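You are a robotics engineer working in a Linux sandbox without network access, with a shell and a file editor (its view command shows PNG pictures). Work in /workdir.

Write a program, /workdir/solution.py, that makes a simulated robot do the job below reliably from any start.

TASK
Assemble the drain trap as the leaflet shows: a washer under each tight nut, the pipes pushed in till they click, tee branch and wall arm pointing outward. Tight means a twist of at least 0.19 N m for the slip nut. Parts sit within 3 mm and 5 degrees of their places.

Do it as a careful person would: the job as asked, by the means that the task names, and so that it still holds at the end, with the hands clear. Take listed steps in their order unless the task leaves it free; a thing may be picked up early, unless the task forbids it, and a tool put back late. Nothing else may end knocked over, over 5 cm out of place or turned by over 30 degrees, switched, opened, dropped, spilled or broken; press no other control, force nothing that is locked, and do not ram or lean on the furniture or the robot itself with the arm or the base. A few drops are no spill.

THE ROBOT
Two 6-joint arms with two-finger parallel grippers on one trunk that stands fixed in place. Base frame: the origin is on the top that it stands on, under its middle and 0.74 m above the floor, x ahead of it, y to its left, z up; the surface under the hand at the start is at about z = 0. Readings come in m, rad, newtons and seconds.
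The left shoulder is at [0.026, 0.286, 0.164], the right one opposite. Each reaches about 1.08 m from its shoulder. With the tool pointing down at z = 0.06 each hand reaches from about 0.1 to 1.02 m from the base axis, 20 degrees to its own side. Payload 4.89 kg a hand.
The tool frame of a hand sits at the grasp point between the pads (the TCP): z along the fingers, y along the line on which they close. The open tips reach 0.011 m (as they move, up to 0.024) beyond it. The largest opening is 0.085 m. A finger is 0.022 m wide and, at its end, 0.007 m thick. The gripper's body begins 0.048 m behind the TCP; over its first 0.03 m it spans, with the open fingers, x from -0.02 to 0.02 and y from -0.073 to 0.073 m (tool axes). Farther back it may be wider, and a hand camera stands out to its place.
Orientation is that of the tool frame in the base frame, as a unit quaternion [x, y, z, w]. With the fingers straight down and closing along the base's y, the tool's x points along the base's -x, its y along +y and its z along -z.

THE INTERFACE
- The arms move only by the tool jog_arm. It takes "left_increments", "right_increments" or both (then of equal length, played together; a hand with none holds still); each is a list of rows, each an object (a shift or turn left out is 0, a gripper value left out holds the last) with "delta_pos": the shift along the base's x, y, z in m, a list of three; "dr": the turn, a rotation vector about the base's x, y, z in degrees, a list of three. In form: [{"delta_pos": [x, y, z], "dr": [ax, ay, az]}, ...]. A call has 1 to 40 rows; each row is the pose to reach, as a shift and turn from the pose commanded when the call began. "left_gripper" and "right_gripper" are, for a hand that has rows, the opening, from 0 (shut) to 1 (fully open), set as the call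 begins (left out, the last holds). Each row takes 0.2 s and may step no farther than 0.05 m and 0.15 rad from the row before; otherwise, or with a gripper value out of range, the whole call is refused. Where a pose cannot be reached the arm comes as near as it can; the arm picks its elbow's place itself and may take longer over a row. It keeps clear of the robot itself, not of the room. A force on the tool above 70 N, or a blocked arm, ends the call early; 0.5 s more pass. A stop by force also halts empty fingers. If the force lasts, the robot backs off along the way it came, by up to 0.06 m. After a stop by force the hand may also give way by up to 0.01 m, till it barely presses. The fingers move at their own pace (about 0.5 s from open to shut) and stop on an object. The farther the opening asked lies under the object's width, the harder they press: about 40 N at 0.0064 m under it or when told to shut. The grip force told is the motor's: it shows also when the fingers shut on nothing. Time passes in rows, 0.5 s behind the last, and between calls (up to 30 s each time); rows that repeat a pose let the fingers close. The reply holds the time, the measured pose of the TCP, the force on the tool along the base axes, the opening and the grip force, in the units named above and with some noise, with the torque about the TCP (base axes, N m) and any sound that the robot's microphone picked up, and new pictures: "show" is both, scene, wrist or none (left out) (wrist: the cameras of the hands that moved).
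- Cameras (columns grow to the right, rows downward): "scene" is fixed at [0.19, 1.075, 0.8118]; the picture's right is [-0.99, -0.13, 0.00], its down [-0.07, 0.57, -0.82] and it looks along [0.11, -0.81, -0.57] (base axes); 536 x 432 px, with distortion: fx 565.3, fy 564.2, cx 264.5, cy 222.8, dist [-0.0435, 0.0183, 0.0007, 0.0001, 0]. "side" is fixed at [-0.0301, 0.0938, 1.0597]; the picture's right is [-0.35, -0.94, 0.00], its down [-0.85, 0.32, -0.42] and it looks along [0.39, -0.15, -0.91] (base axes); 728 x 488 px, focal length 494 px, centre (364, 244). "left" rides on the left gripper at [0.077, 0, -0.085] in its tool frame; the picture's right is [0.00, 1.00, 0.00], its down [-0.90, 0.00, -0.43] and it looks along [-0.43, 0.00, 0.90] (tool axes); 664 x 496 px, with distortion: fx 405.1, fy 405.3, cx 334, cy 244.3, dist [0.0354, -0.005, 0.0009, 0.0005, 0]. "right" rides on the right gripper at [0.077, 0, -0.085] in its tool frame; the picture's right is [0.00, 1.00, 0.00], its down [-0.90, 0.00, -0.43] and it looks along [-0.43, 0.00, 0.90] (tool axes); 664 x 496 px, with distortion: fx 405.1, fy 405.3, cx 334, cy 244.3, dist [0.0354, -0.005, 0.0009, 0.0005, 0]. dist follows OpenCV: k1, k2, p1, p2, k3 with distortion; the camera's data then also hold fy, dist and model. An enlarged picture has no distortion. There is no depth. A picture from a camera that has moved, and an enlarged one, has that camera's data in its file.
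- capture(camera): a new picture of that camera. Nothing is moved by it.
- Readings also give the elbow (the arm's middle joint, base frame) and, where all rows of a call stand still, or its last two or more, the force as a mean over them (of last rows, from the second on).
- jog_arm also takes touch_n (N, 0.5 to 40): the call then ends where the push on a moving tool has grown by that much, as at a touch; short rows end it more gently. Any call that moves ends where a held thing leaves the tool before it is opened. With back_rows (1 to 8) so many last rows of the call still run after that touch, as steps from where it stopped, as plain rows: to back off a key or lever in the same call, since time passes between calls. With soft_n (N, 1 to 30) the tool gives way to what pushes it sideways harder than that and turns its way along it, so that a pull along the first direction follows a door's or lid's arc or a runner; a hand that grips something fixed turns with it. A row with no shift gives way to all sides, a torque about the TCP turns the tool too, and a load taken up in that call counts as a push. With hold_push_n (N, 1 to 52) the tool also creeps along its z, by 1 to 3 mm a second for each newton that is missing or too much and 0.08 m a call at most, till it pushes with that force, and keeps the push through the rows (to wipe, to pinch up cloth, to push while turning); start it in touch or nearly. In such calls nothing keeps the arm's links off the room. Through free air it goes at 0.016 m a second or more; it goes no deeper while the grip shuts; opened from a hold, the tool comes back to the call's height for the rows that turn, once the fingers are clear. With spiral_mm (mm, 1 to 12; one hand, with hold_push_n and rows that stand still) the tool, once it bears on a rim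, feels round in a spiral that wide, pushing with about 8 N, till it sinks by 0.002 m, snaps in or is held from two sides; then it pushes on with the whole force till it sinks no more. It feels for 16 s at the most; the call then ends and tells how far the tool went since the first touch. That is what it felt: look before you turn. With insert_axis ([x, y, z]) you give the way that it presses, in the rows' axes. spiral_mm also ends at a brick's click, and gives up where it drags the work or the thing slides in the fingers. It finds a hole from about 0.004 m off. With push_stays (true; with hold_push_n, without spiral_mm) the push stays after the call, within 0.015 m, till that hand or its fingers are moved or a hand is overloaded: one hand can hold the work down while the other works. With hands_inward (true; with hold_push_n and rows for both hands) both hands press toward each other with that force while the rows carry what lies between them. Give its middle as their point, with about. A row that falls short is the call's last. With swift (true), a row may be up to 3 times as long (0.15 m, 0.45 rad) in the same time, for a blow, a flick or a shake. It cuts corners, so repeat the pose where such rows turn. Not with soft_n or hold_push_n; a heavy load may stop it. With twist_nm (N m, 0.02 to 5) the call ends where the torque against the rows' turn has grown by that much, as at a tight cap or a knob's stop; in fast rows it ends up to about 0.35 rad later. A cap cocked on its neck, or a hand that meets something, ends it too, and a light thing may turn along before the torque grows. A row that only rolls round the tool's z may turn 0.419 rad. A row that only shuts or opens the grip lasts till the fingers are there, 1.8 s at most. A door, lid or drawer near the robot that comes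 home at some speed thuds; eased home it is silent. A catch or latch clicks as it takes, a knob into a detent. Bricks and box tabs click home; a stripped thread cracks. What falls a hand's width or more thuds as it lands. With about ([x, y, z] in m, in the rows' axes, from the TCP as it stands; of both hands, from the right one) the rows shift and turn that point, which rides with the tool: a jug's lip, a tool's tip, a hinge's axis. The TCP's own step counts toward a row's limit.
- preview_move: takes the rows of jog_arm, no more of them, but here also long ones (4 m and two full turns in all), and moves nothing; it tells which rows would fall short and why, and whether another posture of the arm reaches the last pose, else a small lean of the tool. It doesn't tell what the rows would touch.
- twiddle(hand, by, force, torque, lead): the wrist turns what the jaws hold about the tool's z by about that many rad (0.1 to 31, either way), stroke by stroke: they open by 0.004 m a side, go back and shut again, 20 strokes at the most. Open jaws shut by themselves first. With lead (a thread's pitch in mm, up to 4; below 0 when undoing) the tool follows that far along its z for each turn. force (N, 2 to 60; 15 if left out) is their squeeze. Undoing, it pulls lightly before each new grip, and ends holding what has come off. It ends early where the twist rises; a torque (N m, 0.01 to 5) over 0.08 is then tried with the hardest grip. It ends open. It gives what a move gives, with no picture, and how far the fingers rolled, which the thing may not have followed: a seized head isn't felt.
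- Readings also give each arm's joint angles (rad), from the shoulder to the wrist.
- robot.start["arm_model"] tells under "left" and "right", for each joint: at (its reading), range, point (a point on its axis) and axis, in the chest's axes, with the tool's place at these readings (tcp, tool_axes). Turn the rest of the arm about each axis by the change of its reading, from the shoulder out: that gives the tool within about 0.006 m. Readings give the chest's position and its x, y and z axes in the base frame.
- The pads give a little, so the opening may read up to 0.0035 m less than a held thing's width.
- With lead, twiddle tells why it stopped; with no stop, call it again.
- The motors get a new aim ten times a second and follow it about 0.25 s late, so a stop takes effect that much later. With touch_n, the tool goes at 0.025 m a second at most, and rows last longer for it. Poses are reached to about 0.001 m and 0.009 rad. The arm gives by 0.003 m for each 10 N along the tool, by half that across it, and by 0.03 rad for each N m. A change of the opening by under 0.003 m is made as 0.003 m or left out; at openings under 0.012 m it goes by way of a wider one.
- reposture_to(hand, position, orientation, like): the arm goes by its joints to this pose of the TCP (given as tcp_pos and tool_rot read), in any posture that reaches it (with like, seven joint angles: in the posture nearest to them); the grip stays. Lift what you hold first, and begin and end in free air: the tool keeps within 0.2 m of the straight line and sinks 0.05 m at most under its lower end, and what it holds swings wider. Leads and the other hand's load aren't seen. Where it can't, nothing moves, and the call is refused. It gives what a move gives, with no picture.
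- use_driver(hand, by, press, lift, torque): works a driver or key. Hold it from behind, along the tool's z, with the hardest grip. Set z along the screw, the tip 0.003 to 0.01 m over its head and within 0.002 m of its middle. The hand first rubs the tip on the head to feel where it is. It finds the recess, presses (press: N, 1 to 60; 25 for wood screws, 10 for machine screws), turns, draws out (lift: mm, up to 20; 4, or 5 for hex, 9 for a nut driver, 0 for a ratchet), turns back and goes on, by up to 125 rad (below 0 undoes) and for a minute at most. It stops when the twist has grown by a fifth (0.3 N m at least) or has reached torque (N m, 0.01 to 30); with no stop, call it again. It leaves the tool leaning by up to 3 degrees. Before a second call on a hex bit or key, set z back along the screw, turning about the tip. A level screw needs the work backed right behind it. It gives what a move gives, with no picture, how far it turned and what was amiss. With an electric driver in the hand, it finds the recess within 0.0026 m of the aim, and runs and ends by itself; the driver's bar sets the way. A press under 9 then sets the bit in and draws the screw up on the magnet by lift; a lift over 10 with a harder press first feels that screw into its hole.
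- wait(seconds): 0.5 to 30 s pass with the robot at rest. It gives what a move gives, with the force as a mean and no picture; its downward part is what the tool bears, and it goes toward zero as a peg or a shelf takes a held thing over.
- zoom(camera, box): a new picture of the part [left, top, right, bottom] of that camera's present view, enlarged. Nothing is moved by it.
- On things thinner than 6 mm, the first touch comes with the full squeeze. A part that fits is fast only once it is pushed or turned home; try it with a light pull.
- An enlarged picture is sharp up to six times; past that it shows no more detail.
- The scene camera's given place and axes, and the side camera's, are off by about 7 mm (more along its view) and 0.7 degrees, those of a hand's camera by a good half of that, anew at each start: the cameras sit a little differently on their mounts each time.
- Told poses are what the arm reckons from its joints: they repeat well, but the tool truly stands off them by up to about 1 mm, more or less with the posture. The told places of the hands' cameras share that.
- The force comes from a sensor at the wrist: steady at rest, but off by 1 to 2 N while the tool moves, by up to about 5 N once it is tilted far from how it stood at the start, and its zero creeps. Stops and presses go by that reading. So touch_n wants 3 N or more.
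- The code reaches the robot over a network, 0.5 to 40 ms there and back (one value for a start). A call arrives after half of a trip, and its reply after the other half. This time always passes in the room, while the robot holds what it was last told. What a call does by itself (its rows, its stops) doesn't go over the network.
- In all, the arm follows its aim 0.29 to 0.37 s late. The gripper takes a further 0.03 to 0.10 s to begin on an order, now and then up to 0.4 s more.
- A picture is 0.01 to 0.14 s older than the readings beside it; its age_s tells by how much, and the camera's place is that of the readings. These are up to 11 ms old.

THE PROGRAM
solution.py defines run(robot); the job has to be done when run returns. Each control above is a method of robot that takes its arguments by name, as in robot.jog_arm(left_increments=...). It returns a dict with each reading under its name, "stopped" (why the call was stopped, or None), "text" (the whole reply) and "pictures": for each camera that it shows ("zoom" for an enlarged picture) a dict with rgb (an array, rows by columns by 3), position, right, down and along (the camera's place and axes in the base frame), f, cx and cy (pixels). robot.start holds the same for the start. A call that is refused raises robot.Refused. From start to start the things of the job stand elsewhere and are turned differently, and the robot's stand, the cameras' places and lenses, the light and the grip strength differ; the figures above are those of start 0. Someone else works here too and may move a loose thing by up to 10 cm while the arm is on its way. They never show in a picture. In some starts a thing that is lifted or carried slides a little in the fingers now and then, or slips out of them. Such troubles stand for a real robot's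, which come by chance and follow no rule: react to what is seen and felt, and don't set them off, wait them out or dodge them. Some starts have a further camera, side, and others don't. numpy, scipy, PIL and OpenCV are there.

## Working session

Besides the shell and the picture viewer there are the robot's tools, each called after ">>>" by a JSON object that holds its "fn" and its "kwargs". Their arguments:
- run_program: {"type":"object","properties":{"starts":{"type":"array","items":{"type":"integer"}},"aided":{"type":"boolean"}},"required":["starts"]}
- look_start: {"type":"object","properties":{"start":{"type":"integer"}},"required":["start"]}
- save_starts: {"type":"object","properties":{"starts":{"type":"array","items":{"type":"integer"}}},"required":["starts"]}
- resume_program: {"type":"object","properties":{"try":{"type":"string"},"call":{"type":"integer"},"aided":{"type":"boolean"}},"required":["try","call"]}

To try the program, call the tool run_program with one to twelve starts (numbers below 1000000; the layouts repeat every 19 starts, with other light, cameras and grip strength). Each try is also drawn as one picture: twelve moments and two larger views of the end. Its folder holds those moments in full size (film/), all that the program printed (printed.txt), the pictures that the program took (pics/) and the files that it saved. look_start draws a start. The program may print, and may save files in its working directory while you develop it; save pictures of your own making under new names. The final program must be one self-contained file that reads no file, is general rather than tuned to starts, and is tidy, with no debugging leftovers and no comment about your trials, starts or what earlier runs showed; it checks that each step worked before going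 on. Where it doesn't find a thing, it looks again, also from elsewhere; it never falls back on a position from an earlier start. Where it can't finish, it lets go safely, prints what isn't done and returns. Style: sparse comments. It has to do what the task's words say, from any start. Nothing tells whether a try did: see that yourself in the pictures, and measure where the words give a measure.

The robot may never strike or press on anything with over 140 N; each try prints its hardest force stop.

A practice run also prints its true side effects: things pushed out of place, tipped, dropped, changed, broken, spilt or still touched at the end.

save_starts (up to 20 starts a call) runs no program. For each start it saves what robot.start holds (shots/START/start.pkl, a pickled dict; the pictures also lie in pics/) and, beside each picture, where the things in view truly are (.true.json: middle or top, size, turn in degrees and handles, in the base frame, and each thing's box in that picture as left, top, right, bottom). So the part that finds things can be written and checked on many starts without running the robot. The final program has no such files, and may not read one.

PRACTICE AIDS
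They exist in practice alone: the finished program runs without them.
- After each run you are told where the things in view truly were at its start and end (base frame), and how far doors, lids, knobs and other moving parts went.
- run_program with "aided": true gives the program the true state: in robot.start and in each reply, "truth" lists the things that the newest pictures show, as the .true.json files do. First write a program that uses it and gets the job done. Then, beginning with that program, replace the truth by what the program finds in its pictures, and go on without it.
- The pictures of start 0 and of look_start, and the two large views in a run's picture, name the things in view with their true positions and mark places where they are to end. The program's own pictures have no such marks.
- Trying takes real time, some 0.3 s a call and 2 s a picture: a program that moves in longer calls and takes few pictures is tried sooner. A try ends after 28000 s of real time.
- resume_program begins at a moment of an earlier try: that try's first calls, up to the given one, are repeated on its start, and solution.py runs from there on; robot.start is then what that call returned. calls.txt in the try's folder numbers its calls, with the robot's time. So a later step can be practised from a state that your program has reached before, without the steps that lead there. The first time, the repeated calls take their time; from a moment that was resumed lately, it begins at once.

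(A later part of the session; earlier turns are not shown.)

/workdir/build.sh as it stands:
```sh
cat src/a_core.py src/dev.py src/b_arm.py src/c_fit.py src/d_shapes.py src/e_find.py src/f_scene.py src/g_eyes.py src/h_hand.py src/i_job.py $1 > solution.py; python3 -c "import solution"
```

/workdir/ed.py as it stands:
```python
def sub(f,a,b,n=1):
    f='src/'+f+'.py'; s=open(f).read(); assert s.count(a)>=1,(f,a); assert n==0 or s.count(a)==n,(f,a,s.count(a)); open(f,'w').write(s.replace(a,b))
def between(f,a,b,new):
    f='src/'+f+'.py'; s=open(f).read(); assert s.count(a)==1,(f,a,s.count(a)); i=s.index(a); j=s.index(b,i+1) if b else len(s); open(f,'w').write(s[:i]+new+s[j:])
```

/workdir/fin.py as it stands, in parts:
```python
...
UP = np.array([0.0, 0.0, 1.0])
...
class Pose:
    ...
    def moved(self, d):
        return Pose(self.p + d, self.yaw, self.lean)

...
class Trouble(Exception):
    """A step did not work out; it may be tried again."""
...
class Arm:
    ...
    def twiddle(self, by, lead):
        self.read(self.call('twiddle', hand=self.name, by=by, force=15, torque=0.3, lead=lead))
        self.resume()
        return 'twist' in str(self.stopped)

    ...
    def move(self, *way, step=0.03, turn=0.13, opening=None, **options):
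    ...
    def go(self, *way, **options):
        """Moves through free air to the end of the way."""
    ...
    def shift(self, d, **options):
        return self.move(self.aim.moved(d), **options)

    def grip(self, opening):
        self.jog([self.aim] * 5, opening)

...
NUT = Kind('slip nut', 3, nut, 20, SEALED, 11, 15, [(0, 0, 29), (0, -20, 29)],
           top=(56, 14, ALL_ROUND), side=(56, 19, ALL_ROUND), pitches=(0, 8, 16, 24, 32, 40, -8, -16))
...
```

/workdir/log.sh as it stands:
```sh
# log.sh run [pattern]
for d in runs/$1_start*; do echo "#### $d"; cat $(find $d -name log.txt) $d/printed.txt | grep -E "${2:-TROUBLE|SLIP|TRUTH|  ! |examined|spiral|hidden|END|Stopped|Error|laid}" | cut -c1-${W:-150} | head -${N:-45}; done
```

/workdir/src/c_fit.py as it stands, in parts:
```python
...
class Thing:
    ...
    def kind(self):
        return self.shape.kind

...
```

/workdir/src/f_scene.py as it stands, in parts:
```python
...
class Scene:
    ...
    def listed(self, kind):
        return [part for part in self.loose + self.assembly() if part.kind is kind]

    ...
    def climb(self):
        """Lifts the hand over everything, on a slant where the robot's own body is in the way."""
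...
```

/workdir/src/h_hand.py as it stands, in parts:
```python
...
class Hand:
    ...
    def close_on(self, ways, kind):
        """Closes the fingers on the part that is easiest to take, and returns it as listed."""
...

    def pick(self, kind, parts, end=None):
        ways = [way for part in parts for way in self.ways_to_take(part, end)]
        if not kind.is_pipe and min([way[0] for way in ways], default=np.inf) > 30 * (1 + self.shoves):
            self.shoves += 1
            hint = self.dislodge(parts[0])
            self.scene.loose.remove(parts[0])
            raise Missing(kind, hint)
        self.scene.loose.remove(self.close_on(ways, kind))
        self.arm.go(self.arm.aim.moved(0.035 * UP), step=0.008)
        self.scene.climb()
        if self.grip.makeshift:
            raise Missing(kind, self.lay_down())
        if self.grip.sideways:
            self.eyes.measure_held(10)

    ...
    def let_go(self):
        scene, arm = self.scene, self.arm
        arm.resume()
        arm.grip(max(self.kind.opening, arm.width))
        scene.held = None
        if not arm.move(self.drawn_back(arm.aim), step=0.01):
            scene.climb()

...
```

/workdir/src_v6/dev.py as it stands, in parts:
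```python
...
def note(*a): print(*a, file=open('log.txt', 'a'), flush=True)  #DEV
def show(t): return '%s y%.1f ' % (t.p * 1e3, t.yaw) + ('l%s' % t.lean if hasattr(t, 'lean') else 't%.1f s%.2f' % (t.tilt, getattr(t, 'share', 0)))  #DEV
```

>>> {"fn": "resume_program", "kwargs": {"try": "043_start14", "call": 171}}

```text
start 14: the program ran to its end; ended at 238 s after 14 calls; force stops 0; side effects: trap nut0 is still touched; picture: runs/044_start14/film.png
truly, at the start (base frame, m): clamped trap bend middle [0.194, -0.008, 0.059], turned -99.0 degrees; slip washer middle [0.236, 0.328, 0.009], turned -90.0 degrees; slip washer middle [0.236, 0.256, 0.009], turned -90.0 degrees; slip washer middle [0.236, 0.184, 0.009], turned -90.0 degrees; slip nut middle [0.244, -0.248, 0.014], turned -99.0 degrees; slip nut middle [0.231, -0.326, 0.014], turned -99.0 degrees; baffle tee middle [0.329, 0.289, 0.059], turned -90.0 degrees; wall arm middle [0.326, -0.329, 0.059], turned -99.0 degrees; slip nut middle [0.219, -0.404, 0.014], turned -99.0 degrees; tailpiece middle [0.329, 0.186, 0.047], turned -90.0 degrees; drain trap leaflet middle [0.515, -0.3, 0.133], turned -90.0 degrees; blue work t-shirt middle [0.527, 0.099, 0.04], its own corners (two of the hem, then the upper outer ends) [[0.41, 0.109, 0.002], [0.538, 0.117, 0.002], [0.426, -0.005, 0.002], [0.454, 0.169, 0.001]], the middle of its top edge [0.661, 0.075, 0.005], 13% lying open; slip washer tray middle [0.284, 0.256, 0.015], turned -90.0 degrees; folded work t-shirt middle [0.529, -0.671, 0.037], turned -89.0 degrees; slip nut tray middle [0.275, -0.333, 0.038], turned -99.0 degrees; folded work t-shirt middle [0.546, -0.666, 0.017], turned -91.0 degrees
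truly, at the end (base frame, m): clamped trap bend middle [0.194, -0.007, 0.059], turned -99.0 degrees; slip washer middle [0.236, 0.328, 0.009], turned -90.0 degrees; slip washer middle [0.236, 0.256, 0.009], turned -90.0 degrees; slip washer middle [0.201, 0.038, 0.12], turned -90.0 degrees; slip nut middle [0.201, 0.038, 0.141], turned -101.0 degrees; slip nut middle [0.231, -0.326, 0.014], turned -99.0 degrees; baffle tee middle [0.329, 0.289, 0.059], turned -90.0 degrees; wall arm middle [0.326, -0.329, 0.059], turned -99.0 degrees; slip nut middle [0.218, -0.404, 0.014], turned -99.0 degrees; tailpiece middle [0.329, 0.186, 0.047], turned -90.0 degrees; slip washer tray middle [0.284, 0.256, 0.015], turned -90.0 degrees; blue work t-shirt middle [0.527, 0.099, 0.04], its own corners (two of the hem, then the upper outer ends) [[0.41, 0.109, 0.002], [0.538, 0.117, 0.002], [0.426, -0.005, 0.002], [0.454, 0.169, 0.001]], the middle of its top edge [0.661, 0.075, 0.005], 13% lying open; grinding chamber leaflet middle [0.629, -0.115, 0.813], turned -90.0 degrees; slip nut tray middle [0.275, -0.333, 0.038], turned -99.0 degrees
[201.5  37.2 140.2] y-59.7 l[ 0.1 -0.3] [2.  1.4 1.6] 0.056
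[201.2  37.5 141. ] y-59.7 l[-0.1 -0.1] [ 2.2 -0.7 -0.9] [0.08, -0.06, -0.01] 0.056 None
[201.2  37.8 142.5] y-59.7 l[ 0.1 -0.1] [-0.  -0.5 -0.1] [0.04, -0.04, -0.01] 0.056 None
[201.2  37.4 143.5] y-59.7 l[ 0.1 -0.1] [-0.3 -0.2 -0.2] [0.03, -0.07, -0.01] 0.056 None
[201.2  37.8 145.4] y-59.7 l[ 0.1 -0.1] [ 0.1  0.1 -0.6] [-0.05, -0.03, -0.01] 0.056 None
[201.2  37.3 147.1] y-59.7 l[ 0.1 -0.1] [-0.2 -0.  -0.4] [-0.04, -0.03, -0.02] 0.056 None
[201.   37.7 148.1] y-59.7 l[ 0.1 -0.1] [-0.6  0.1 -0.5] [-0.01, -0.06, -0.01] 0.056 None
[201.   37.5 149.7] y-59.7 l[ 0.1 -0.1] [-1.4  0.5  0.1] [-0.07, -0.19, -0.01] 0.056 None
[201.1  37.4 151.5] y-59.7 l[ 0.1 -0.1] [-0.9  0.5 -0.3] [-0.1, -0.12, -0.03] 0.056 None
[201.1  37.5 152.4] y-59.7 l[ 0.1 -0.1] [-0.8  0.3 -0.2] [-0.05, -0.1, -0.01] 0.056 None
[201.1  37.4 154.1] y-59.7 l[ 0.1 -0.1] [-0.7  0.4 -0.1] [-0.06, -0.12, -0.02] 0.056 None
[201.2  37.3 156. ] y-59.7 l[ 0.1 -0.1] [-0.3  0.5 -0.1] [-0.09, -0.02, -0.02] 0.056 None
[201.1  37.3 157.4] y-59.7 l[ 0.1 -0.1] [-0.2  0.2 -0.2] [-0.01, -0.01, -0.03] 0.056 None
```

```bash
cd /workdir && python3 gen.py 043_start14 1 'arm = job.arm; print(show(arm.pose), arm.force, arm.torque, arm.width)
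        arm.jog([arm.aim]*3); print(show(arm.pose), arm.force, arm.torque.round(2).tolist(), arm.width, arm.stopped)
        robot.capture(camera="scene"); robot.capture(camera="left")
        return' && bash build.sh x7.py
```

```text
(no output)
```

>>> {"fn": "resume_program", "kwargs": {"try": "043_start14", "call": 172}}

```text
start 14: the program ran to its end; ended at 224 s after 5 calls; force stops 0; side effects: trap nut0 is still touched; picture: runs/045_start14/film.png
truly, at the start (base frame, m): clamped trap bend middle [0.194, -0.008, 0.059], turned -99.0 degrees; slip washer middle [0.236, 0.328, 0.009], turned -90.0 degrees; slip washer middle [0.236, 0.256, 0.009], turned -90.0 degrees; slip washer middle [0.236, 0.184, 0.009], turned -90.0 degrees; slip nut middle [0.244, -0.248, 0.014], turned -99.0 degrees; slip nut middle [0.231, -0.326, 0.014], turned -99.0 degrees; baffle tee middle [0.329, 0.289, 0.059], turned -90.0 degrees; wall arm middle [0.326, -0.329, 0.059], turned -99.0 degrees; slip nut middle [0.219, -0.404, 0.014], turned -99.0 degrees; tailpiece middle [0.329, 0.186, 0.047], turned -90.0 degrees; drain trap leaflet middle [0.515, -0.3, 0.133], turned -90.0 degrees; blue work t-shirt middle [0.527, 0.099, 0.04], its own corners (two of the hem, then the upper outer ends) [[0.41, 0.109, 0.002], [0.538, 0.117, 0.002], [0.426, -0.005, 0.002], [0.454, 0.169, 0.001]], the middle of its top edge [0.661, 0.075, 0.005], 13% lying open; slip washer tray middle [0.284, 0.256, 0.015], turned -90.0 degrees; folded work t-shirt middle [0.529, -0.671, 0.037], turned -89.0 degrees; slip nut tray middle [0.275, -0.333, 0.038], turned -99.0 degrees; folded work t-shirt middle [0.546, -0.666, 0.017], turned -91.0 degrees
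truly, at the end (base frame, m): clamped trap bend middle [0.192, 0.006, 0.078], turned -100.0 degrees; slip washer middle [0.236, 0.328, 0.009], turned -90.0 degrees; slip washer middle [0.236, 0.256, 0.009], turned -90.0 degrees; slip washer middle [0.2, 0.04, 0.145], turned -91.0 degrees; slip nut middle [0.2, 0.039, 0.149], turned -103.0 degrees; slip nut middle [0.231, -0.326, 0.014], turned -99.0 degrees; baffle tee middle [0.329, 0.289, 0.059], turned -90.0 degrees; wall arm middle [0.326, -0.329, 0.059], turned -99.0 degrees; slip nut middle [0.218, -0.404, 0.014], turned -99.0 degrees; tailpiece middle [0.329, 0.186, 0.047], turned -90.0 degrees; slip washer tray middle [0.284, 0.256, 0.015], turned -90.0 degrees; blue work t-shirt middle [0.527, 0.099, 0.04], its own corners (two of the hem, then the upper outer ends) [[0.41, 0.109, 0.002], [0.538, 0.117, 0.002], [0.426, -0.005, 0.002], [0.454, 0.169, 0.001]], the middle of its top edge [0.661, 0.075, 0.005], 13% lying open; grinding chamber leaflet middle [0.629, -0.115, 0.813], turned -90.0 degrees; slip nut tray middle [0.275, -0.333, 0.038], turned -99.0 degrees
[200.7  37.3 167.1] y-59.7 l[ 0.4 -0.7] [ -0.   -1.6 -23.1] [ 0.4 -0.4 -0. ] 0.0556
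[200.8  37.2 167.2] y-59.7 l[ 0.4 -0.7] [ -0.1  -1.7 -23.1] [0.31, -0.45, -0.03] 0.0556 None
```

```bash
cd /workdir && cp -r src src_v7 && python3 - <<'E'
from ed import *
sub('h_hand',"""        self.scene.loose.remove(self.close_on(ways, kind))
        self.arm.go(self.arm.aim.moved(0.035 * UP), step=0.008)
        self.scene.climb()
""","""        self.draw_up(self.close_on(ways, kind))
        self.scene.climb()
""")
sub('h_hand',"""    def pick(self, kind, parts, end=None):
""","""    def draw_up(self, listed):
        \"\"\"Lifts the part just taken, unless it holds back; a nut that has caught on a thread is turned off it.\"\"\"
        arm, taken, zero = self.arm, self.arm.aim, self.arm.force[2]
        lifted = arm.shift(0.035 * UP, step=0.004, touch_n=10)
        note(' lifted', lifted, arm.force[2] - zero)  #DEV
        if lifted or arm.force[2] > zero - 6:
            self.scene.loose.remove(listed)
        else:
            arm.move(taken, step=0.002)
            if listed.kind is NUT and self.grip.on_top:
                arm.twiddle(-8.0, -3.0)
            self.let_go()
        if not lifted:
            raise Trouble(f'the {listed.kind.name} cannot be lifted')

    def pick(self, kind, parts, end=None):
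""")
E
python3 gen.py 043_start14 1 'arm = job.arm; scene.loose = [h for h in scene.homes if not any(flat(h.p[:2] - np.array(p) * MM) < 0.03 for p in ((236,182),(243,-249)))]
        arm.move(Pose(arm.aim.p, arm.aim.yaw - 25, arm.aim.lean)); job.hand.kind = NUT; job.hand.let_go()
        scene.loose.append(Thing(NUT.shape, vec(200.9, 37.5, 133.5) * MM))
        job.attempt(job.fit_nut, a)' && bash build.sh x7.py
```

```text
(no output)
```

>>> {"fn": "resume_program", "kwargs": {"try": "043_start14", "call": 171}}

```text
start 14: the program ran to its end; ended at 809 s after 478 calls; force stops 1, the hardest at 80 N; side effects: none; picture: runs/046_start14/film.png
truly, at the start (base frame, m): clamped trap bend middle [0.194, -0.008, 0.059], turned -99.0 degrees; slip washer middle [0.236, 0.328, 0.009], turned -90.0 degrees; slip washer middle [0.236, 0.256, 0.009], turned -90.0 degrees; slip washer middle [0.236, 0.184, 0.009], turned -90.0 degrees; slip nut middle [0.244, -0.248, 0.014], turned -99.0 degrees; slip nut middle [0.231, -0.326, 0.014], turned -99.0 degrees; baffle tee middle [0.329, 0.289, 0.059], turned -90.0 degrees; wall arm middle [0.326, -0.329, 0.059], turned -99.0 degrees; slip nut middle [0.219, -0.404, 0.014], turned -99.0 degrees; tailpiece middle [0.329, 0.186, 0.047], turned -90.0 degrees; drain trap leaflet middle [0.515, -0.3, 0.133], turned -90.0 degrees; blue work t-shirt middle [0.527, 0.099, 0.04], its own corners (two of the hem, then the upper outer ends) [[0.41, 0.109, 0.002], [0.538, 0.117, 0.002], [0.426, -0.005, 0.002], [0.454, 0.169, 0.001]], the middle of its top edge [0.661, 0.075, 0.005], 13% lying open; slip washer tray middle [0.284, 0.256, 0.015], turned -90.0 degrees; folded work t-shirt middle [0.529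, -0.671, 0.037], turned -89.0 degrees; slip nut tray middle [0.275, -0.333, 0.038], turned -99.0 degrees; folded work t-shirt middle [0.546, -0.666, 0.017], turned -91.0 degrees
truly, at the end (base frame, m): clamped trap bend middle [0.297, -0.263, 0.102], turned 9.0 degrees; slip washer middle [0.236, 0.328, 0.009], turned -90.0 degrees; slip washer middle [0.236, 0.256, 0.009], turned -90.0 degrees; slip washer middle [0.247, -0.223, 0.147], turned 21.0 degrees; slip nut middle [0.248, -0.225, 0.15], turned -136.0 degrees; slip nut middle [0.233, -0.386, 0.014], turned -103.0 degrees; baffle tee middle [0.329, 0.29, 0.059], turned -86.0 degrees; wall arm middle [0.323, -0.395, 0.059], turned -110.0 degrees; slip nut middle [0.215, -0.463, 0.014], turned -103.0 degrees; tailpiece middle [0.33, 0.187, 0.047], turned -90.0 degrees; slip washer tray middle [0.285, 0.257, 0.015], turned -90.0 degrees; blue work t-shirt middle [0.527, 0.099, 0.04], its own corners (two of the hem, then the upper outer ends) [[0.41, 0.109, 0.002], [0.538, 0.117, 0.002], [0.426, -0.005, 0.002], [0.454, 0.169, 0.001]], the middle of its top edge [0.661, 0.075, 0.005], 13% lying open; grinding chamber leaflet middle [0.629, -0.115, 0.813], turned -90.0 degrees
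Traceback (most recent call last):
  File "solution.py", line 2146, in run
    job.attempt(job.fit_nut, a)
    ~~~~~~~~~~~^^^^^^^^^^^^^^^^
  File "solution.py", line 2079, in attempt
    raise troubles[-1]
  File "solution.py", line 2075, in attempt
    return step(*arguments)
  File "solution.py", line 1926, in fit_nut
    self.put_on(NUT, seat, 2.5 * MM)
    ~~~~~~~~~~~^^^^^^^^^^^^^^^^^^^^^
  File "solution.py", line 1879, in put_on
    self.fetch(kind, seat)
    ~~~~~~~~~~^^^^^^^^^^^^
  File "solution.py", line 1845, in fetch
    self.hand.pick(kind, in_the_way or astray or parts, self.bound_for)
    ~~~~~~~~~~~~~~^^^^^^^^^^^^^^^^^^^^^^^^^^^^^^^^^^^^^^^^^^^^^^^^^^^^^
  File "solution.py", line 1593, in pick
    self.draw_up(self.close_on(ways, kind))
                 ~~~~~~~~~~~~~^^^^^^^^^^^^
  File "solution.py", line 1551, in close_on
    raise Trouble(f'the fingers cannot get round the {kind.name}')
<run_path>.Trouble: the fingers cannot get round the slip nut
```

```bash
cd /workdir && N=200 W=170 bash log.sh 046 '.'
```

```text
#### runs/046_start14
take slip nut [201.   37.6 171.6] y-60.0 l[-0.   0.2] part [200.8  37.6 133.5] y0.0 t0.0 s0.85
take slip nut [200.9  37.5 139.1] y-60.1 l[-0.1  0.2] part [200.7  37.4 133.7] y0.0 t0.0 s0.82
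 closed [201.4  37.7 139.6] y-60.0 l[-0.1  0.1] 56.800000000000004 [1.4 0.9 1.2] 39.2
 lifted False -1.0899999999999999
TROUBLE t236 the slip nut cannot be lifted
 seat [229.8 -13.3 172.8] y-59.8 l[-0.2  0.1] [199.7  36.1 118.5] y0.0 t0.0 s0.05 change [-1.5 -0.6 -0. ]
TROUBLE t239 the trap is not where it was
 board [190.8 -16.2 118.5] y-99.7 t0.0 s0.08
 board found [225.4 -77.1 118. ] y2.7 t0.0 s0.30
 board found [234.6  26.7 118. ] y165.7 t0.0 s0.29
 board found [223.1 151.7 118. ] y177.9 t0.0 s0.27
 board found [218.8 248.1 118. ] y80.7 t0.0 s0.30
 board found [ 232.9 -194.7  118. ] y2.5 t0.0 s0.28
 board found [ 248.6 -296.1  118. ] y16.6 t0.0 s0.23
  ! t261 None | stopped in row 18 (left hand): the held thing left the tool; the commanded pose is now the measured one [ 263.9 -248.2  289.7] y-101.5 l[ 1.4 -3.6]
 board found [ 299.2 -258.8  118. ] y16.6 t0.0 s0.36
 board anew [ 299.2 -258.8  118. ] y16.6 t0.0 s0.36
 seat [ 372.1 -296.1  173. ] y-60.2 l[ 0. -0.] [ 349.  -250.8  118.5] y0.0 t0.0 s0.08 change [ 5.7 -5.1  0. ]
TROUBLE t274 the trap is not where it was
  glance slip nut 1 [ 343.3 -245.6  133.5] y16.6 t0.0 s0.00 -> [ 302.9 -225.3  138.2] y-115.4 t97.9 s0.58
  examined slip nut [ 295.1 -227.9  113.1] y-113.6 t98.6 s0.29
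  glance slip nut 1 [239.  244.3  21.6] y0.0 t0.0 s0.32 -> [230.4 277.7 -20.2] y93.0 t13.5 s0.10
  glance slip nut 1 [ 337.9 -232.7   24.7] y-0.0 t0.0 s0.39 -> [ 335.1 -194.4   67.1] y135.0 t46.3 s0.28
  glance slip nut 1 [ 183.3 -263.9   24.9] y0.0 t0.0 s0.28 -> [ 191.8 -248.9   27.3] y-29.7 t110.8 s0.36
  glance slip nut 1 [239.3 323.1  24.1] y-0.0 t0.0 s0.33 -> [229.4 332.  -24.5] y166.3 t4.6 s0.09
  glance slip nut 1 [354.5 228.5  24.1] y0.0 t0.0 s0.71 -> [353.8 226.1  27.4] y59.5 t1.9 s0.46
  glance slip nut 1 [ 374.3 -217.2   22.4] y-0.0 t0.0 s0.30 -> [ 355.5 -189.9   63.4] y43.5 t143.8 s0.32
  examined slip nut [359.9 226.7  25.3] y-167.3 t90.4 s0.20
  examined slip nut [ 206.4 -262.    14.1] y168.4 t90.6 s0.31
  examined slip nut [ 373.4 -192.9   54. ] y25.0 t89.3 s0.16
TROUBLE t379 the slip nut is not to be found
  glance slip nut 1 [ 343.3 -245.6  133.5] y16.6 t0.0 s0.00 -> [ 334.6 -269.4  188.2] y-146.8 t85.0 s0.44
  glance slip nut 1 [238.5 244.5  20.8] y0.0 t0.0 s0.30 -> [236.4 255.6  -2.8] y-56.7 t53.9 s0.08
  glance slip nut 1 [ 337.9 -233.5   23.3] y-0.0 t0.0 s0.30 -> [ 335.4 -194.5   67.7] y134.9 t46.0 s0.25
  glance slip nut 1 [ 184.7 -263.6   24.3] y-0.0 t0.0 s0.34 -> [ 194.4 -240.5   34.3] y-42.7 t128.2 s0.31
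  glance slip nut 1 [238.9 323.1  24.1] y-0.0 t0.0 s0.31 -> [234.5 330.2 -25.5] y-137.1 t20.8 s0.10
  glance slip nut 1 [235.7 254.9  22.7] y0.0 t0.0 s0.28 -> [229.9 254.1 -20.8] y-89.7 t8.6 s0.09
  glance slip nut 1 [235.  321.8  24.9] y-0.0 t0.0 s0.29 -> [242.7 332.  -25.7] y3.8 t19.4 s0.01
  glance slip nut 1 [233.6 253.8  22.4] y0.0 t0.0 s0.29 -> [237.8 256.2 -15.7] y179.9 t8.8 s0.11
  glance slip nut 1 [355.1 229.5  23.1] y0.0 t0.0 s0.67 -> [356.7 231.1  20.2] y64.9 t0.3 s0.55
  glance slip nut 1 [238.6 247.3  24.2] y0.0 t0.0 s0.30 -> [238.7 274.  -12.9] y84.9 t0.2 s0.17
  glance slip nut 1 [ 368.  -208.4   24.7] y-0.0 t0.0 s0.38 -> [ 353.4 -187.3   70.9] y29.2 t32.7 s0.46
  examined slip nut [340.3 222.1  25.7] y-168.1 t88.7 s0.34
  examined slip nut [ 374.1 -193.6   47.6] y25.9 t88.7 s0.14
  examined slip nut [ 341.8 -270.   206.9] y-80.0 t75.2 s0.28
  examined slip nut [ 211.5 -224.    54. ] y-166.8 t90.4 s0.18
TROUBLE t488 the slip nut is not to be found
  glance slip nut 1 [ 343.3 -245.6  133.5] y16.6 t0.0 s0.00 -> [ 327.8 -269.9  182. ] y-147.7 t85.5 s0.72
  examined slip nut [ 335.4 -273.   199.5] y-80.0 t74.7 s0.33
  glance slip nut 1 [239.9 243.7  22.8] y-0.0 t0.0 s0.41 -> [235.2 259.6 -10.1] y83.6 t33.2 s0.11
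  glance slip nut 1 [ 337.5 -234.4   22.9] y0.0 t0.0 s0.37 -> [ 335.8 -203.2   59.4] y-56.0 t142.3 s0.29
  glance slip nut 1 [ 184.6 -264.2   24.6] y-0.0 t0.0 s0.28 -> [ 187.5 -266.8    4.4] y-35.3 t106.0 s0.24
  glance slip nut 1 [235.8 324.4  21.8] y0.0 t0.0 s0.30 -> [228.9 333.  -27.7] y166.6 t5.2 s0.08
  glance slip nut 1 [235.4 322.   25. ] y-0.0 t0.0 s0.30 -> [237.9 334.3 -23.5] y78.1 t10.0 s0.03
  glance slip nut 1 [235.4 252.5  21.2] y0.0 t0.0 s0.29 -> [238.1 256.4 -16.3] y179.9 t9.5 s0.13
  glance slip nut 1 [354.6 228.7  23.6] y0.0 t0.0 s0.66 -> [354.2 226.7  26.5] y59.5 t1.8 s0.49
  glance slip nut 1 [235.8 243.1  23.2] y-0.0 t0.0 s0.43 -> [238.4 273.7 -12.8] y85.0 t0.2 s0.16
  glance slip nut 1 [ 374.2 -217.9   22.4] y0.0 t0.0 s0.34 -> [ 359.1 -193.7   55.3] y-29.3 t156.0 s0.39
  examined slip nut [345.1 230.2  20.2] y-38.5 t90.4 s0.23
  examined slip nut [ 359.  -201.8   43.7] y14.2 t91.1 s0.30
TROUBLE t584 the slip nut is not to be found
  glance slip nut 1 [ 343.3 -245.6  133.5] y16.6 t0.0 s0.00 -> [ 302.8 -224.1  141.2] y-125.0 t95.6 s0.59
  examined slip nut [ 301.  -246.7  118.3] y-80.0 t74.4 s0.28
  glance slip nut 1 [ 261.  -235.4   24.1] y-0.0 t0.0 s0.28 -> [ 283.7 -232.1   41.7] y-177.9 t89.2 s0.55
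  examined slip nut [ 292.1 -257.4   61.5] y-80.0 t74.7 s0.29
  glance slip nut 1 [ 337.6 -233.6   22.6] y0.0 t0.0 s0.28 -> [ 332.9 -200.4   56.6] y179.9 t153.1 s0.29
  glance slip nut 1 [235.2 325.1  22.4] y0.0 t0.0 s0.31 -> [228.7 333.2 -30.4] y137.6 t7.4 s0.11
  glance slip nut 1 [235.5 254.9  22.9] y0.0 t0.0 s0.28 -> [230.4 254.2 -22.6] y-155.8 t11.1 s0.10
  glance slip nut 1 [234.5 322.2  24.6] y-0.0 t0.0 s0.29 -> [237.6 334.1 -16.3] y90.1 t0.5 s0.17
  glance slip nut 1 [354.7 229.   23.3] y0.0 t0.0 s0.70 -> [352.6 223.6  31.3] y59.4 t2.6 s0.41
  glance slip nut 1 [236.  242.6  23.9] y-0.0 t0.0 s0.45 -> [238.4 274.  -13. ] y84.9 t0.1 s0.16
  glance slip nut 1 [ 373.7 -218.3   22.9] y0.0 t0.0 s0.34 -> [ 358.  -192.6   59.1] y23.4 t34.7 s0.36
  examined slip nut [348.1 229.3  15.2] y-26.3 t91.4 s0.26
  ! t698 None | stopped in row 3 (left hand): the force on the tool passed its limit at 80 N (the readings are from after the stop); the commanded [ 359.3 -226.   167.2] 
TROUBLE t698 the slip nut is not to be found
  glance slip nut 1 [ 343.3 -245.6  133.5] y16.6 t0.0 s0.00 -> [ 336.3 -219.7  109.7] y106.9 t39.1 s0.37
  glance slip nut 1 [ 214.9 -463.7   25.6] y-0.0 t0.0 s0.66 -> [ 214.6 -464.2   25.5] y-116.2 t0.7 s0.66
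  glance slip nut 1 [ 353.4 -200.3   22.9] y0.0 t0.0 s0.30 -> [ 351.7 -212.    25.4] y84.9 t142.7 s0.24
  examined slip nut [ 214.6 -463.8   24.5] y-116.2 t0.9 s0.76
  no [ 214.5 -463.8   30.3] y-56.2 l[-0.3 -0.8] cost 8.6 left hand would fall short: row 6, 9, 10, 11 (row 6: joint 3 at its end (1 is at the shoulder); short by 0.011 m 
  no [ 216.8 -467.2   30.8] y-56.3 l[-7.  -5.3] cost 10.9 left hand would fall short: row 9, 10, 11 (row 9: the arm would meet the robot's body; short by 0.016 m and 0.05
  no [ 214.5 -463.8   30.3] y-236.2 l[-0.3 -0.8] cost 13.5 left hand would fall short: row 6, 7, 8, 10, 11, 12 (row 6: joint 3 at its end (1 is at the shoulder); short by
  no [ 216.8 -467.2   30.8] y-236.3 l[-7.  -5.3] cost 14.8 left hand would fall short: row 10, 11, 12 (row 10: the arm would meet the robot's body; short by 0.017 m and 0
take slip nut [ 216.5 -461.3  154.3] y48.6 l[-24.3  20.2] part [ 215.3 -463.6   23.3] y-116.2 t0.6 s0.97
 short 30.76755845950598 [-1.9 -0.5 -1.8] [-0.2, -0.07, 0.01]
take slip nut [ 218.  -460.9  158.8] y48.8 l[-24.3  20.7] part [ 214.9 -463.9   23.1] y-116.3 t0.6 s0.97
TROUBLE t748 the fingers cannot get round the slip nut
  no [ 214.5 -463.8   30.3] y-56.2 l[-0.3 -0.8] cost 8.6 left hand would fall short: row 11, 12, 13 (row 11: the arm would meet the robot's body; short by 0.041 m and 0.2
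  no [ 216.8 -467.2   30.8] y-56.3 l[-7.  -5.3] cost 10.9 left hand would fall short: row 11, 12, 13 (row 11: the arm would meet the robot's body; short by 0.015 m and 0.
  no [ 214.5 -463.8   30.3] y-236.2 l[-0.3 -0.8] cost 13.5 left hand would fall short: row 22, 23, 24, 25, 26 (row 22: the arm would meet the robot's body; short by 0.007
  no [ 216.8 -467.2   30.8] y-236.3 l[-7.  -5.3] cost 14.8 left hand would fall short: row 24, 25, 26 (row 24: the arm would meet the robot's body; short by 0.016 m and 0
  no [ 217.6 -466.5   30.8] y-221.3 l[-5.6 -6.8] cost 30.4 left hand would fall short: row 22, 23, 24, 25 (row 22: the arm would meet the robot's body; short by 0.008 m a
  no [ 215.2 -464.8   30.8] y-56.3 l[-13.6  -9.7] cost 31.8 left hand would fall short: row 13 (row 13: the arm would meet the robot's body; short by 0.058 m and 0.0 rad;
  no [ 215.2 -464.8   30.8] y-236.3 l[-13.6  -9.7] cost 34.0 left hand would fall short: row 26 (row 26: the arm would meet the robot's body; short by 0.06 m and 0.0 rad;
  no [ 214.5 -463.8   30.3] y-71.2 l[-0.3 -0.8] cost 37.2 left hand would fall short: row 9, 11, 12, 13, 14 (row 9: joint 3 at its end (1 is at the shoulder); short by 0.
take slip nut [ 216.9 -460.9  159.1] y48.6 l[-24.3  20.2] part [ 215.2 -463.6   23.2] y-116.2 t0.7 s0.96
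 short 30.73254351576777 [-2.4 -0.3 -1.3] [-0.16, -0.15, 0.07]
take slip nut [ 217.5 -460.3  160.1] y48.4 l[-24.9  20.5] part [ 214.9 -463.8   22.9] y-116.2 t0.6 s0.92
TROUBLE t761 the fingers cannot get round the slip nut
  no [ 214.5 -463.8   30.3] y-56.2 l[-0.3 -0.8] cost 8.6 left hand would fall short: row 11, 12, 13 (row 11: the arm would meet the robot's body; short by 0.043 m and 0.2
  no [ 216.8 -467.2   30.8] y-56.3 l[-7.  -5.3] cost 10.9 left hand would fall short: row 11, 12, 13 (row 11: the arm would meet the robot's body; short by 0.016 m and 0.
  no [ 214.5 -463.8   30.3] y-236.2 l[-0.3 -0.8] cost 13.5 left hand would fall short: row 22, 23, 24, 25, 26 (row 22: the arm would meet the robot's body; short by 0.006
  no [ 216.8 -467.2   30.8] y-236.3 l[-7.  -5.3] cost 14.8 left hand would fall short: row 24, 25, 26 (row 24: the arm would meet the robot's body; short by 0.014 m and 0
  no [ 217.6 -466.5   30.8] y-221.3 l[-5.6 -6.8] cost 30.4 left hand would fall short: row 22, 23, 24, 25 (row 22: the arm would meet the robot's body; short by 0.005 m a
  no [ 215.2 -464.8   30.8] y-56.3 l[-13.6  -9.7] cost 31.8 left hand would fall short: row 13 (row 13: the arm would meet the robot's body; short by 0.064 m and 0.0 rad;
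  no [ 215.2 -464.8   30.8] y-236.3 l[-13.6  -9.7] cost 34.0 left hand would fall short: row 26 (row 26: the arm would meet the robot's body; short by 0.054 m and 0.0 rad
  no [ 214.5 -463.8   30.3] y-71.2 l[-0.3 -0.8] cost 37.4 left hand would fall short: row 11, 12, 13, 14 (row 11: the arm would meet the robot's body; short by 0.006 m an
  no [ 215.8 -467.7   30.8] y-71.3 l[-7.9 -3.4] cost 48.9 left hand would fall short: row 12, 13, 14 (row 12: the arm would meet the robot's body; short by 0.007 m and 0.
  no [ 217.6 -466.5   30.8] y-41.3 l[-5.6 -6.8] cost 69.7 left hand would fall short: row 10, 11, 12 (row 10: the arm would meet the robot's body; short by 0.026 m and 0.
take slip nut [ 217.3 -461.3  159.2] y48.4 l[-23.9  20.3] part [ 215.1 -463.5   23.2] y-116.2 t0.6 s0.97
 short 31.776109548547968 [-1.9 -0.4 -1.6] [-0.19, -0.09, 0.03]
take slip nut [ 215.7 -460.2  158.9] y48.6 l[-23.9  20.8] part [ 215.2 -463.6   23.1] y-116.2 t0.5 s0.97
TROUBLE t775 the fingers cannot get round the slip nut
  no [ 214.5 -463.8   30.3] y-56.2 l[-0.3 -0.8] cost 8.6 left hand would fall short: row 8, 9, 10, 11, 12, 13 (row 8: joint 3 at its end (1 is at the shoulder); short by 
  no [ 216.8 -467.2   30.8] y-56.3 l[-7.  -5.3] cost 10.9 left hand would fall short: row 11, 12, 13 (row 11: the arm would meet the robot's body; short by 0.016 m and 0.
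  no [ 214.5 -463.8   30.3] y-236.2 l[-0.3 -0.8] cost 13.6 left hand would fall short: row 17, 18, 22, 23, 24, 25, 26 (row 17: joint 3 at its end (1 is at the shoulder); 
  no [ 216.8 -467.2   30.8] y-236.3 l[-7.  -5.3] cost 14.8 left hand would fall short: row 24, 25, 26 (row 24: the arm would meet the robot's body; short by 0.015 m and 0
  no [ 217.6 -466.5   30.8] y-221.3 l[-5.6 -6.8] cost 30.4 left hand would fall short: row 22, 23, 24, 25 (row 22: the arm would meet the robot's body; short by 0.008 m a
  no [ 215.2 -464.8   30.8] y-56.3 l[-13.6  -9.7] cost 31.8 left hand would fall short: row 13 (row 13: the arm would meet the robot's body; short by 0.061 m and 0.0 rad;
  no [ 215.2 -464.8   30.8] y-236.3 l[-13.6  -9.7] cost 34.0 left hand would fall short: row 26 (row 26: the arm would meet the robot's body; short by 0.06 m and 0.0 rad;
  no [ 214.5 -463.8   30.3] y-71.2 l[-0.3 -0.8] cost 37.6 left hand would fall short: row 8, 9, 10, 11, 12, 13, 14 (row 8: joint 3 at its end (1 is at the shoulder); shor
  no [ 215.8 -467.7   30.8] y-71.3 l[-7.9 -3.4] cost 49.0 left hand would fall short: row 12, 13, 14 (row 12: the arm would meet the robot's body; short by 0.007 m and 0.
  no [ 217.6 -466.5   30.8] y-41.3 l[-5.6 -6.8] cost 69.7 left hand would fall short: row 10, 11, 12 (row 10: the arm would meet the robot's body; short by 0.025 m and 0.
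  no [ 214.9 -464.9   30.8] y-71.3 l[-15.5  -5.9] cost 84.8 left hand would fall short: row 14 (row 14: the arm would meet the robot's body; short by 0.012 m and 0.0 rad;
take slip nut [ 217.9 -461.3  158.8] y48.4 l[-24.5  20.6] part [ 214.9 -463.4   23.1] y-116.2 t0.6 s0.89
 short 30.021768769124815 [-2.8 -0.9 -0.9] [-0.11, -0.2, -0.01]
take slip nut [ 217.5 -460.1  159.1] y48.4 l[-24.3  20.4] part [ 215.  -463.6   23.3] y-116.2 t0.6 s0.90
TROUBLE t788 the fingers cannot get round the slip nut
  no [ 214.5 -463.8   30.3] y-56.2 l[-0.3 -0.8] cost 8.6 left hand would fall short: row 8, 9, 10, 11, 12, 13 (row 8: joint 3 at its end (1 is at the shoulder); short by 
  no [ 216.8 -467.2   30.8] y-56.3 l[-7.  -5.3] cost 10.9 left hand would fall short: row 11, 12, 13 (row 11: the arm would meet the robot's body; short by 0.016 m and 0.
  no [ 214.5 -463.8   30.3] y-236.2 l[-0.3 -0.8] cost 13.6 left hand would fall short: row 22, 23, 24, 25, 26 (row 22: the arm would meet the robot's body; short by 0.008
  no [ 216.8 -467.2   30.8] y-236.3 l[-7.  -5.3] cost 14.8 left hand would fall short: row 24, 25, 26 (row 24: the arm would meet the robot's body; short by 0.015 m and 0
  no [ 217.6 -466.5   30.8] y-221.3 l[-5.6 -6.8] cost 30.4 left hand would fall short: row 22, 23, 24, 25 (row 22: the arm would meet the robot's body; short by 0.007 m a
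  no [ 215.2 -464.8   30.8] y-56.3 l[-13.6  -9.7] cost 31.8 left hand would fall short: row 13 (row 13: the arm would meet the robot's body; short by 0.064 m and 0.0 rad;
  no [ 215.2 -464.8   30.8] y-236.3 l[-13.6  -9.7] cost 34.0 left hand would fall short: row 26 (row 26: the arm would meet the robot's body; short by 0.058 m and 0.0 rad
  no [ 214.5 -463.8   30.3] y-71.2 l[-0.3 -0.8] cost 37.7 left hand would fall short: row 8, 9, 10, 11, 12, 13, 14 (row 8: joint 3 at its end (1 is at the shoulder); shor
  no [ 215.8 -467.7   30.8] y-71.3 l[-7.9 -3.4] cost 49.2 left hand would fall short: row 12, 13, 14 (row 12: the arm would meet the robot's body; short by 0.008 m and 0.
  no [ 217.6 -466.5   30.8] y-41.3 l[-5.6 -6.8] cost 69.7 left hand would fall short: row 10, 11, 12 (row 10: the arm would meet the robot's body; short by 0.026 m and 0.
  no [ 214.9 -464.9   30.8] y-71.3 l[-15.5  -5.9] cost 84.9 left hand would fall short: row 14 (row 14: the arm would meet the robot's body; short by 0.011 m and 0.0 rad;
  no [ 213.6 -462.5   31.3] y-236.4 l[-20.3 -14.1] cost 101.6 left hand would fall short: row 26 (row 26: the arm would meet the robot's body; short by 0.028 m and 0.0 ra
  no [ 214.5 -463.8   30.3] y-86.2 l[-0.3 -0.8] cost 113.8 left hand would fall short: row 9, 10, 12, 13, 14, 15 (row 9: joint 3 at its end (1 is at the shoulder); short 
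  no [ 214.5 -463.8   30.3] y93.8 l[-0.3 -0.8] cost 117.8 left hand would fall short: row 7, 8, 9 (row 7: the arm would meet the robot's body; short by 0.042 m and 0.105 
take slip nut [ 217.4 -461.5  159. ] y48.4 l[-24.3  20.4] part [ 215.1 -463.4   23.2] y-116.2 t0.8 s0.97
 short 30.579707668675432 [-2.4 -1.  -1.3] [-0.14, -0.18, 0.01]
take slip nut [ 217.5 -460.1  159.1] y48.5 l[-24.2  20.8] part [ 215.1 -463.6   22.9] y-116.2 t0.6 s0.90
TROUBLE t802 the fingers cannot get round the slip nut
Traceback (most recent call last):
  File "solution.py", line 2146, in run
    job.attempt(job.fit_nut, a)
    ~~~~~~~~~~~^^^^^^^^^^^^^^^^
  File "solution.py", line 2079, in attempt
    raise troubles[-1]
  File "solution.py", line 2075, in attempt
    return step(*arguments)
  File "solution.py", line 1926, in fit_nut
    self.put_on(NUT, seat, 2.5 * MM)
    ~~~~~~~~~~~^^^^^^^^^^^^^^^^^^^^^
  File "solution.py", line 1879, in put_on
    self.fetch(kind, seat)
    ~~~~~~~~~~^^^^^^^^^^^^
  File "solution.py", line 1845, in fetch
    self.hand.pick(kind, in_the_way or astray or parts, self.bound_for)
    ~~~~~~~~~~~~~~^^^^^^^^^^^^^^^^^^^^^^^^^^^^^^^^^^^^^^^^^^^^^^^^^^^^^
  File "solution.py", line 1593, in pick
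    self.draw_up(self.close_on(ways, kind))
                 ~~~~~~~~~~~~~^^^^^^^^^^^^
  File "solution.py", line 1551, in close_on
    raise Trouble(f'the fingers cannot get round the {kind.name}')
<run_path>.Trouble: the fingers cannot get round the slip nut
```

```bash
cd /workdir && grep -rhoE "stopped in row [0-9]+ \((left|right) hand\): [^;]{0,140}" runs/*/printed.txt runs/*/log.txt 2>/dev/null | sed -E 's/[0-9]+(\.[0-9]+)?/N/g; s/\[.*//' | sort | uniq -c | sort -rn | head -20
```

```text
     26 stopped in row N (left hand): the force on the tool changed by as much as was asked
      9 stopped in row N (left hand): the held thing left the tool
      4 stopped in row N (left hand): it sank and bears again, or is held from two sides
      1 stopped in row N (left hand): the force on the tool passed its limit at N N (the readings are from after the stop)
      1 stopped in row N (left hand): the arm was blocked (hand on something outside)
```

```bash
cd /workdir && python3 - <<'E'
from ed import *
between('h_hand',"    def draw_up(self, listed):","    def pick(self, kind, parts, end=None):",'''    def draw_up(self, listed):
        """Lifts the part just taken, unless it holds back; a nut that has caught on a thread is turned off it."""
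        arm, start = self.arm, self.arm.aim
        if not arm.shift(0.035 * UP, step=0.004, touch_n=10) and 'force on the tool' in arm.stopped:
            arm.move(start, step=0.002)
            if listed.kind is NUT and self.grip.on_top:
                arm.twiddle(-8.0, -3.0)
            self.let_go()
            raise Trouble(f'the {listed.kind.name} is caught')
        self.scene.loose.remove(listed)
        if arm.stopped:
            raise Trouble('the arm was stopped on its way')

''')
E
grep -n "def draw_up" -A26 src/h_hand.py; bash build.sh x7.py
```

```text
157:    def draw_up(self, listed):
158-        """Lifts the part just taken, unless it holds back; a nut that has caught on a thread is turned off it."""
159-        arm, start = self.arm, self.arm.aim
160-        if not arm.shift(0.035 * UP, step=0.004, touch_n=10) and 'force on the tool' in arm.stopped:
161-            arm.move(start, step=0.002)
162-            if listed.kind is NUT and self.grip.on_top:
163-                arm.twiddle(-8.0, -3.0)
164-            self.let_go()
165-            raise Trouble(f'the {listed.kind.name} is caught')
166-        self.scene.loose.remove(listed)
167-        if arm.stopped:
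168-            raise Trouble('the arm was stopped on its way')
169-
170-    def pick(self, kind, parts, end=None):
171-        ways = [way for part in parts for way in self.ways_to_take(part, end)]
172-        if not kind.is_pipe and min([way[0] for way in ways], default=np.inf) > 30 * (1 + self.shoves):
173-            self.shoves += 1
174-            hint = self.dislodge(parts[0])
175-            self.scene.loose.remove(parts[0])
176-            raise Missing(kind, hint)
177-        self.draw_up(self.close_on(ways, kind))
178-        self.scene.climb()
179-        if self.grip.makeshift:
180-            raise Missing(kind, self.lay_down())
181-        if self.grip.sideways:
182-            self.eyes.measure_held(10)
183-
```

>>> {"fn": "resume_program", "kwargs": {"try": "043_start14", "call": 171}}

```text
start 14: the program ran to its end; ended at 561 s after 182 calls; force stops 0; side effects: none; picture: runs/047_start14/film.png
truly, at the start (base frame, m): clamped trap bend middle [0.194, -0.008, 0.059], turned -99.0 degrees; slip washer middle [0.236, 0.328, 0.009], turned -90.0 degrees; slip washer middle [0.236, 0.256, 0.009], turned -90.0 degrees; slip washer middle [0.236, 0.184, 0.009], turned -90.0 degrees; slip nut middle [0.244, -0.248, 0.014], turned -99.0 degrees; slip nut middle [0.231, -0.326, 0.014], turned -99.0 degrees; baffle tee middle [0.329, 0.289, 0.059], turned -90.0 degrees; wall arm middle [0.326, -0.329, 0.059], turned -99.0 degrees; slip nut middle [0.219, -0.404, 0.014], turned -99.0 degrees; tailpiece middle [0.329, 0.186, 0.047], turned -90.0 degrees; drain trap leaflet middle [0.515, -0.3, 0.133], turned -90.0 degrees; blue work t-shirt middle [0.527, 0.099, 0.04], its own corners (two of the hem, then the upper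 outer ends) [[0.41, 0.109, 0.002], [0.538, 0.117, 0.002], [0.426, -0.005, 0.002], [0.454, 0.169, 0.001]], the middle of its top edge [0.661, 0.075, 0.005], 13% lying open; slip washer tray middle [0.284, 0.256, 0.015], turned -90.0 degrees; folded work t-shirt middle [0.529, -0.671, 0.037], turned -89.0 degrees; slip nut tray middle [0.275, -0.333, 0.038], turned -99.0 degrees; folded work t-shirt middle [0.546, -0.666, 0.017], turned -91.0 degrees
truly, at the end (base frame, m): clamped trap bend middle [0.191, -0.003, 0.059], turned -96.0 degrees; slip washer middle [0.236, 0.328, 0.009], turned -90.0 degrees; slip washer middle [0.236, 0.256, 0.009], turned -90.0 degrees; slip washer middle [0.196, 0.042, 0.12], turned -87.0 degrees; slip nut middle [0.196, 0.042, 0.123], turned 72.0 degrees; slip nut middle [0.231, -0.326, 0.014], turned -99.0 degrees; baffle tee middle [0.329, 0.289, 0.059], turned -90.0 degrees; wall arm middle [0.326, -0.329, 0.059], turned -99.0 degrees; slip nut middle [0.218, -0.404, 0.014], turned -99.0 degrees; tailpiece middle [0.329, 0.186, 0.047], turned -90.0 degrees; slip washer tray middle [0.284, 0.256, 0.015], turned -90.0 degrees; blue work t-shirt middle [0.527, 0.099, 0.04], its own corners (two of the hem, then the upper outer ends) [[0.41, 0.109, 0.002], [0.538, 0.117, 0.002], [0.426, -0.005, 0.002], [0.454, 0.169, 0.001]], the middle of its top edge [0.661, 0.075, 0.005], 13% lying open; grinding chamber leaflet middle [0.629, -0.115, 0.813], turned -90.0 degrees
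Traceback (most recent call last):
  File "solution.py", line 2144, in run
    job.attempt(job.fit_nut, a)
    ~~~~~~~~~~~^^^^^^^^^^^^^^^^
  File "solution.py", line 2077, in attempt
    raise troubles[-1]
  File "solution.py", line 2073, in attempt
    return step(*arguments)
  File "solution.py", line 1924, in fit_nut
    self.put_on(NUT, seat, 2.5 * MM)
    ~~~~~~~~~~~^^^^^^^^^^^^^^^^^^^^^
  File "solution.py", line 1877, in put_on
    self.fetch(kind, seat)
    ~~~~~~~~~~^^^^^^^^^^^^
  File "solution.py", line 1843, in fetch
    self.hand.pick(kind, in_the_way or astray or parts, self.bound_for)
    ~~~~~~~~~~~~~~^^^^^^^^^^^^^^^^^^^^^^^^^^^^^^^^^^^^^^^^^^^^^^^^^^^^^
  File "solution.py", line 1591, in pick
    self.draw_up(self.close_on(ways, kind))
    ~~~~~~~~~~~~^^^^^^^^^^^^^^^^^^^^^^^^^^^
  File "solution.py", line 1579, in draw_up
    raise Trouble(f'the {listed.kind.name} is caught')
<run_path>.Trouble: the slip nut is caught
```

```bash
cd /workdir && N=40 W=170 bash log.sh 047 '.'
```

```text
#### runs/047_start14
take slip nut [200.9  37.5 171.4] y-60.3 l[-0.   0.4] part [200.8  37.3 133.4] y0.0 t0.0 s0.84
take slip nut [200.7  37.6 139. ] y-59.8 l[-0.   0.2] part [200.8  37.5 133.5] y0.0 t0.0 s0.82
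 closed [201.3  37.8 139.3] y-59.8 l[ 0. -0.] 56.4 [1.8 0.6 1.3] 39.7
  ! t245 None | it has come off its thread and is still held [199.9  39.5 145.3] y99.8 l[ 0.2 -0.1]
 twiddle [199.9  39.5 145.3] y99.8 l[ 0.2 -0.1] -2.793 2
TROUBLE t249 the slip nut is caught
take slip nut [201.2  37.3 171.8] y-60.0 l[0.1 0.1] part [200.5  37.6 133.6] y0.0 t0.0 s0.86
take slip nut [200.4  37.4 139.1] y-60.0 l[0.1 0.1] part [200.3  37.9 133.6] y0.0 t0.0 s0.83
 closed [201.   37.8 139.6] y-60.0 l[0.1 0.1] 56.800000000000004 [2.  0.9 2. ] 39.7
  ! t273 None | it has come off its thread and is still held [199.7  41.1 146. ] y100.1 l[ 0.  -0.2]
 twiddle [199.7  41.1 146. ] y100.1 l[ 0.  -0.2] -2.793 2
TROUBLE t277 the slip nut is caught
take slip nut [200.2  37.7 172.5] y-59.7 l[ 0. -0.] part [199.8  38.1 133.6] y0.0 t0.0 s0.89
take slip nut [199.7  38.2 139.5] y-60.3 l[ 0. -0.] part [199.8  38.2 133.9] y0.0 t0.0 s0.83
 closed [200.2  38.5 139.8] y-60.3 l[ 0.1 -0.1] 55.199999999999996 [1.9 0.7 1.5] 40.0
  ! t302 None | it has come off its thread and is still held [199.4  39.8 145.7] y100.1 l[-0.2  0.1]
 twiddle [199.4  39.8 145.7] y100.1 l[-0.2  0.1] -2.793 2
TROUBLE t306 the slip nut is caught
take slip nut [200.2  38.3 172.5] y-59.9 l[-0.1  0.2] part [199.8  38.1 133.6] y0.0 t0.0 s0.86
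take slip nut [200.3  38.  139.5] y-59.9 l[-0.2  0.1] part [199.7  38.2 133.8] y0.0 t0.0 s0.84
 closed [200.5  38.  139.9] y-59.9 l[-0.2 -0.4] 56.800000000000004 [1.1 0.  1.3] 40.3
  ! t330 None | it has come off its thread and is still held [199.2  40.8 145.8] y100.1 l[0.4 0.1]
 twiddle [199.2  40.8 145.8] y100.1 l[0.4 0.1] -2.793 2
TROUBLE t334 the slip nut is caught
take slip nut [199.6  38.1 172.3] y-59.9 l[-0.3  0. ] part [199.   38.7 133.7] y0.0 t0.0 s0.89
take slip nut [199.   38.6 139.5] y-59.9 l[ 0.3 -0. ] part [199.3  38.7 133.7] y0.0 t0.0 s0.83
 closed [199.5  39.  140. ] y-59.9 l[ 0.3 -0.2] 56.800000000000004 [1.5 1.6 1.6] 39.7
  ! t359 None | it has come off its thread and is still held [198.2  40.8 145.9] y99.8 l[-0.2  0.1]
 twiddle [198.2  40.8 145.9] y99.8 l[-0.2  0.1] -2.793 2
TROUBLE t363 the slip nut is caught
take slip nut [198.9  38.7 172.3] y-59.9 l[0.  0.3] part [198.8  38.8 133.7] y0.0 t0.0 s0.87
take slip nut [199.   38.7 139.8] y-59.9 l[-0.  -0.3] part [198.7  39.  133.7] y0.0 t0.0 s0.82
 closed [199.8  38.7 140.3] y-59.9 l[-0.1 -0.4] 55.199999999999996 [1.8 0.6 1.4] 39.7
 twiddle [199.9  38.9 140.4] y-53.6 l[-0.1 -0.1] -0.017 2
TROUBLE t394 the slip nut is caught
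take slip nut [199.2  39.2 172.9] y-60.0 l[-0.1 -0.1] part [198.9  39.2 133.5] y0.0 t0.0 s0.87
take slip nut [199.2  39.1 139.4] y-60.0 l[-0.1 -0.1] part [198.4  39.  133.6] y0.0 t0.0 s0.82
 closed [199.1  39.3 139.8] y-60.0 l[ 0.1 -0.2] 55.199999999999996 [-0.9  1.4  2.2] 40.3
 twiddle [199.3  39.2 139.9] y-53.5 l[-0.  -0.3] -0.017 2
TROUBLE t421 the slip nut is caught
```

```bash
cd /workdir && python3 - <<'E'
from ed import *
between('h_hand',"    def draw_up(self, listed):","    def pick(self, kind, parts, end=None):",'''    def draw_up(self, listed):
        """Lifts the part just taken, unless it holds back; a nut that has caught on a thread is turned off it."""
        arm = self.arm
        for step in (0.004, 0.001, 0.001):
            start = arm.aim
            if arm.shift(0.035 * UP, step=step, touch_n=10) or 'force on the tool' not in arm.stopped:
                break
            note(' caught', show(arm.pose))  #DEV
            arm.move(start, step=0.002)
            if listed.kind is NUT and self.grip.on_top:
                arm.twiddle(-8.0, -3.0)
                arm.grip(self.grip.width - 0.012)
        else:
            self.let_go()
            raise Trouble(f'the {listed.kind.name} is caught')
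        self.scene.loose.remove(listed)
        if arm.stopped:
            raise Trouble('the arm was stopped on its way')

''')
E
bash build.sh x7.py
```

```text
(no output)
```

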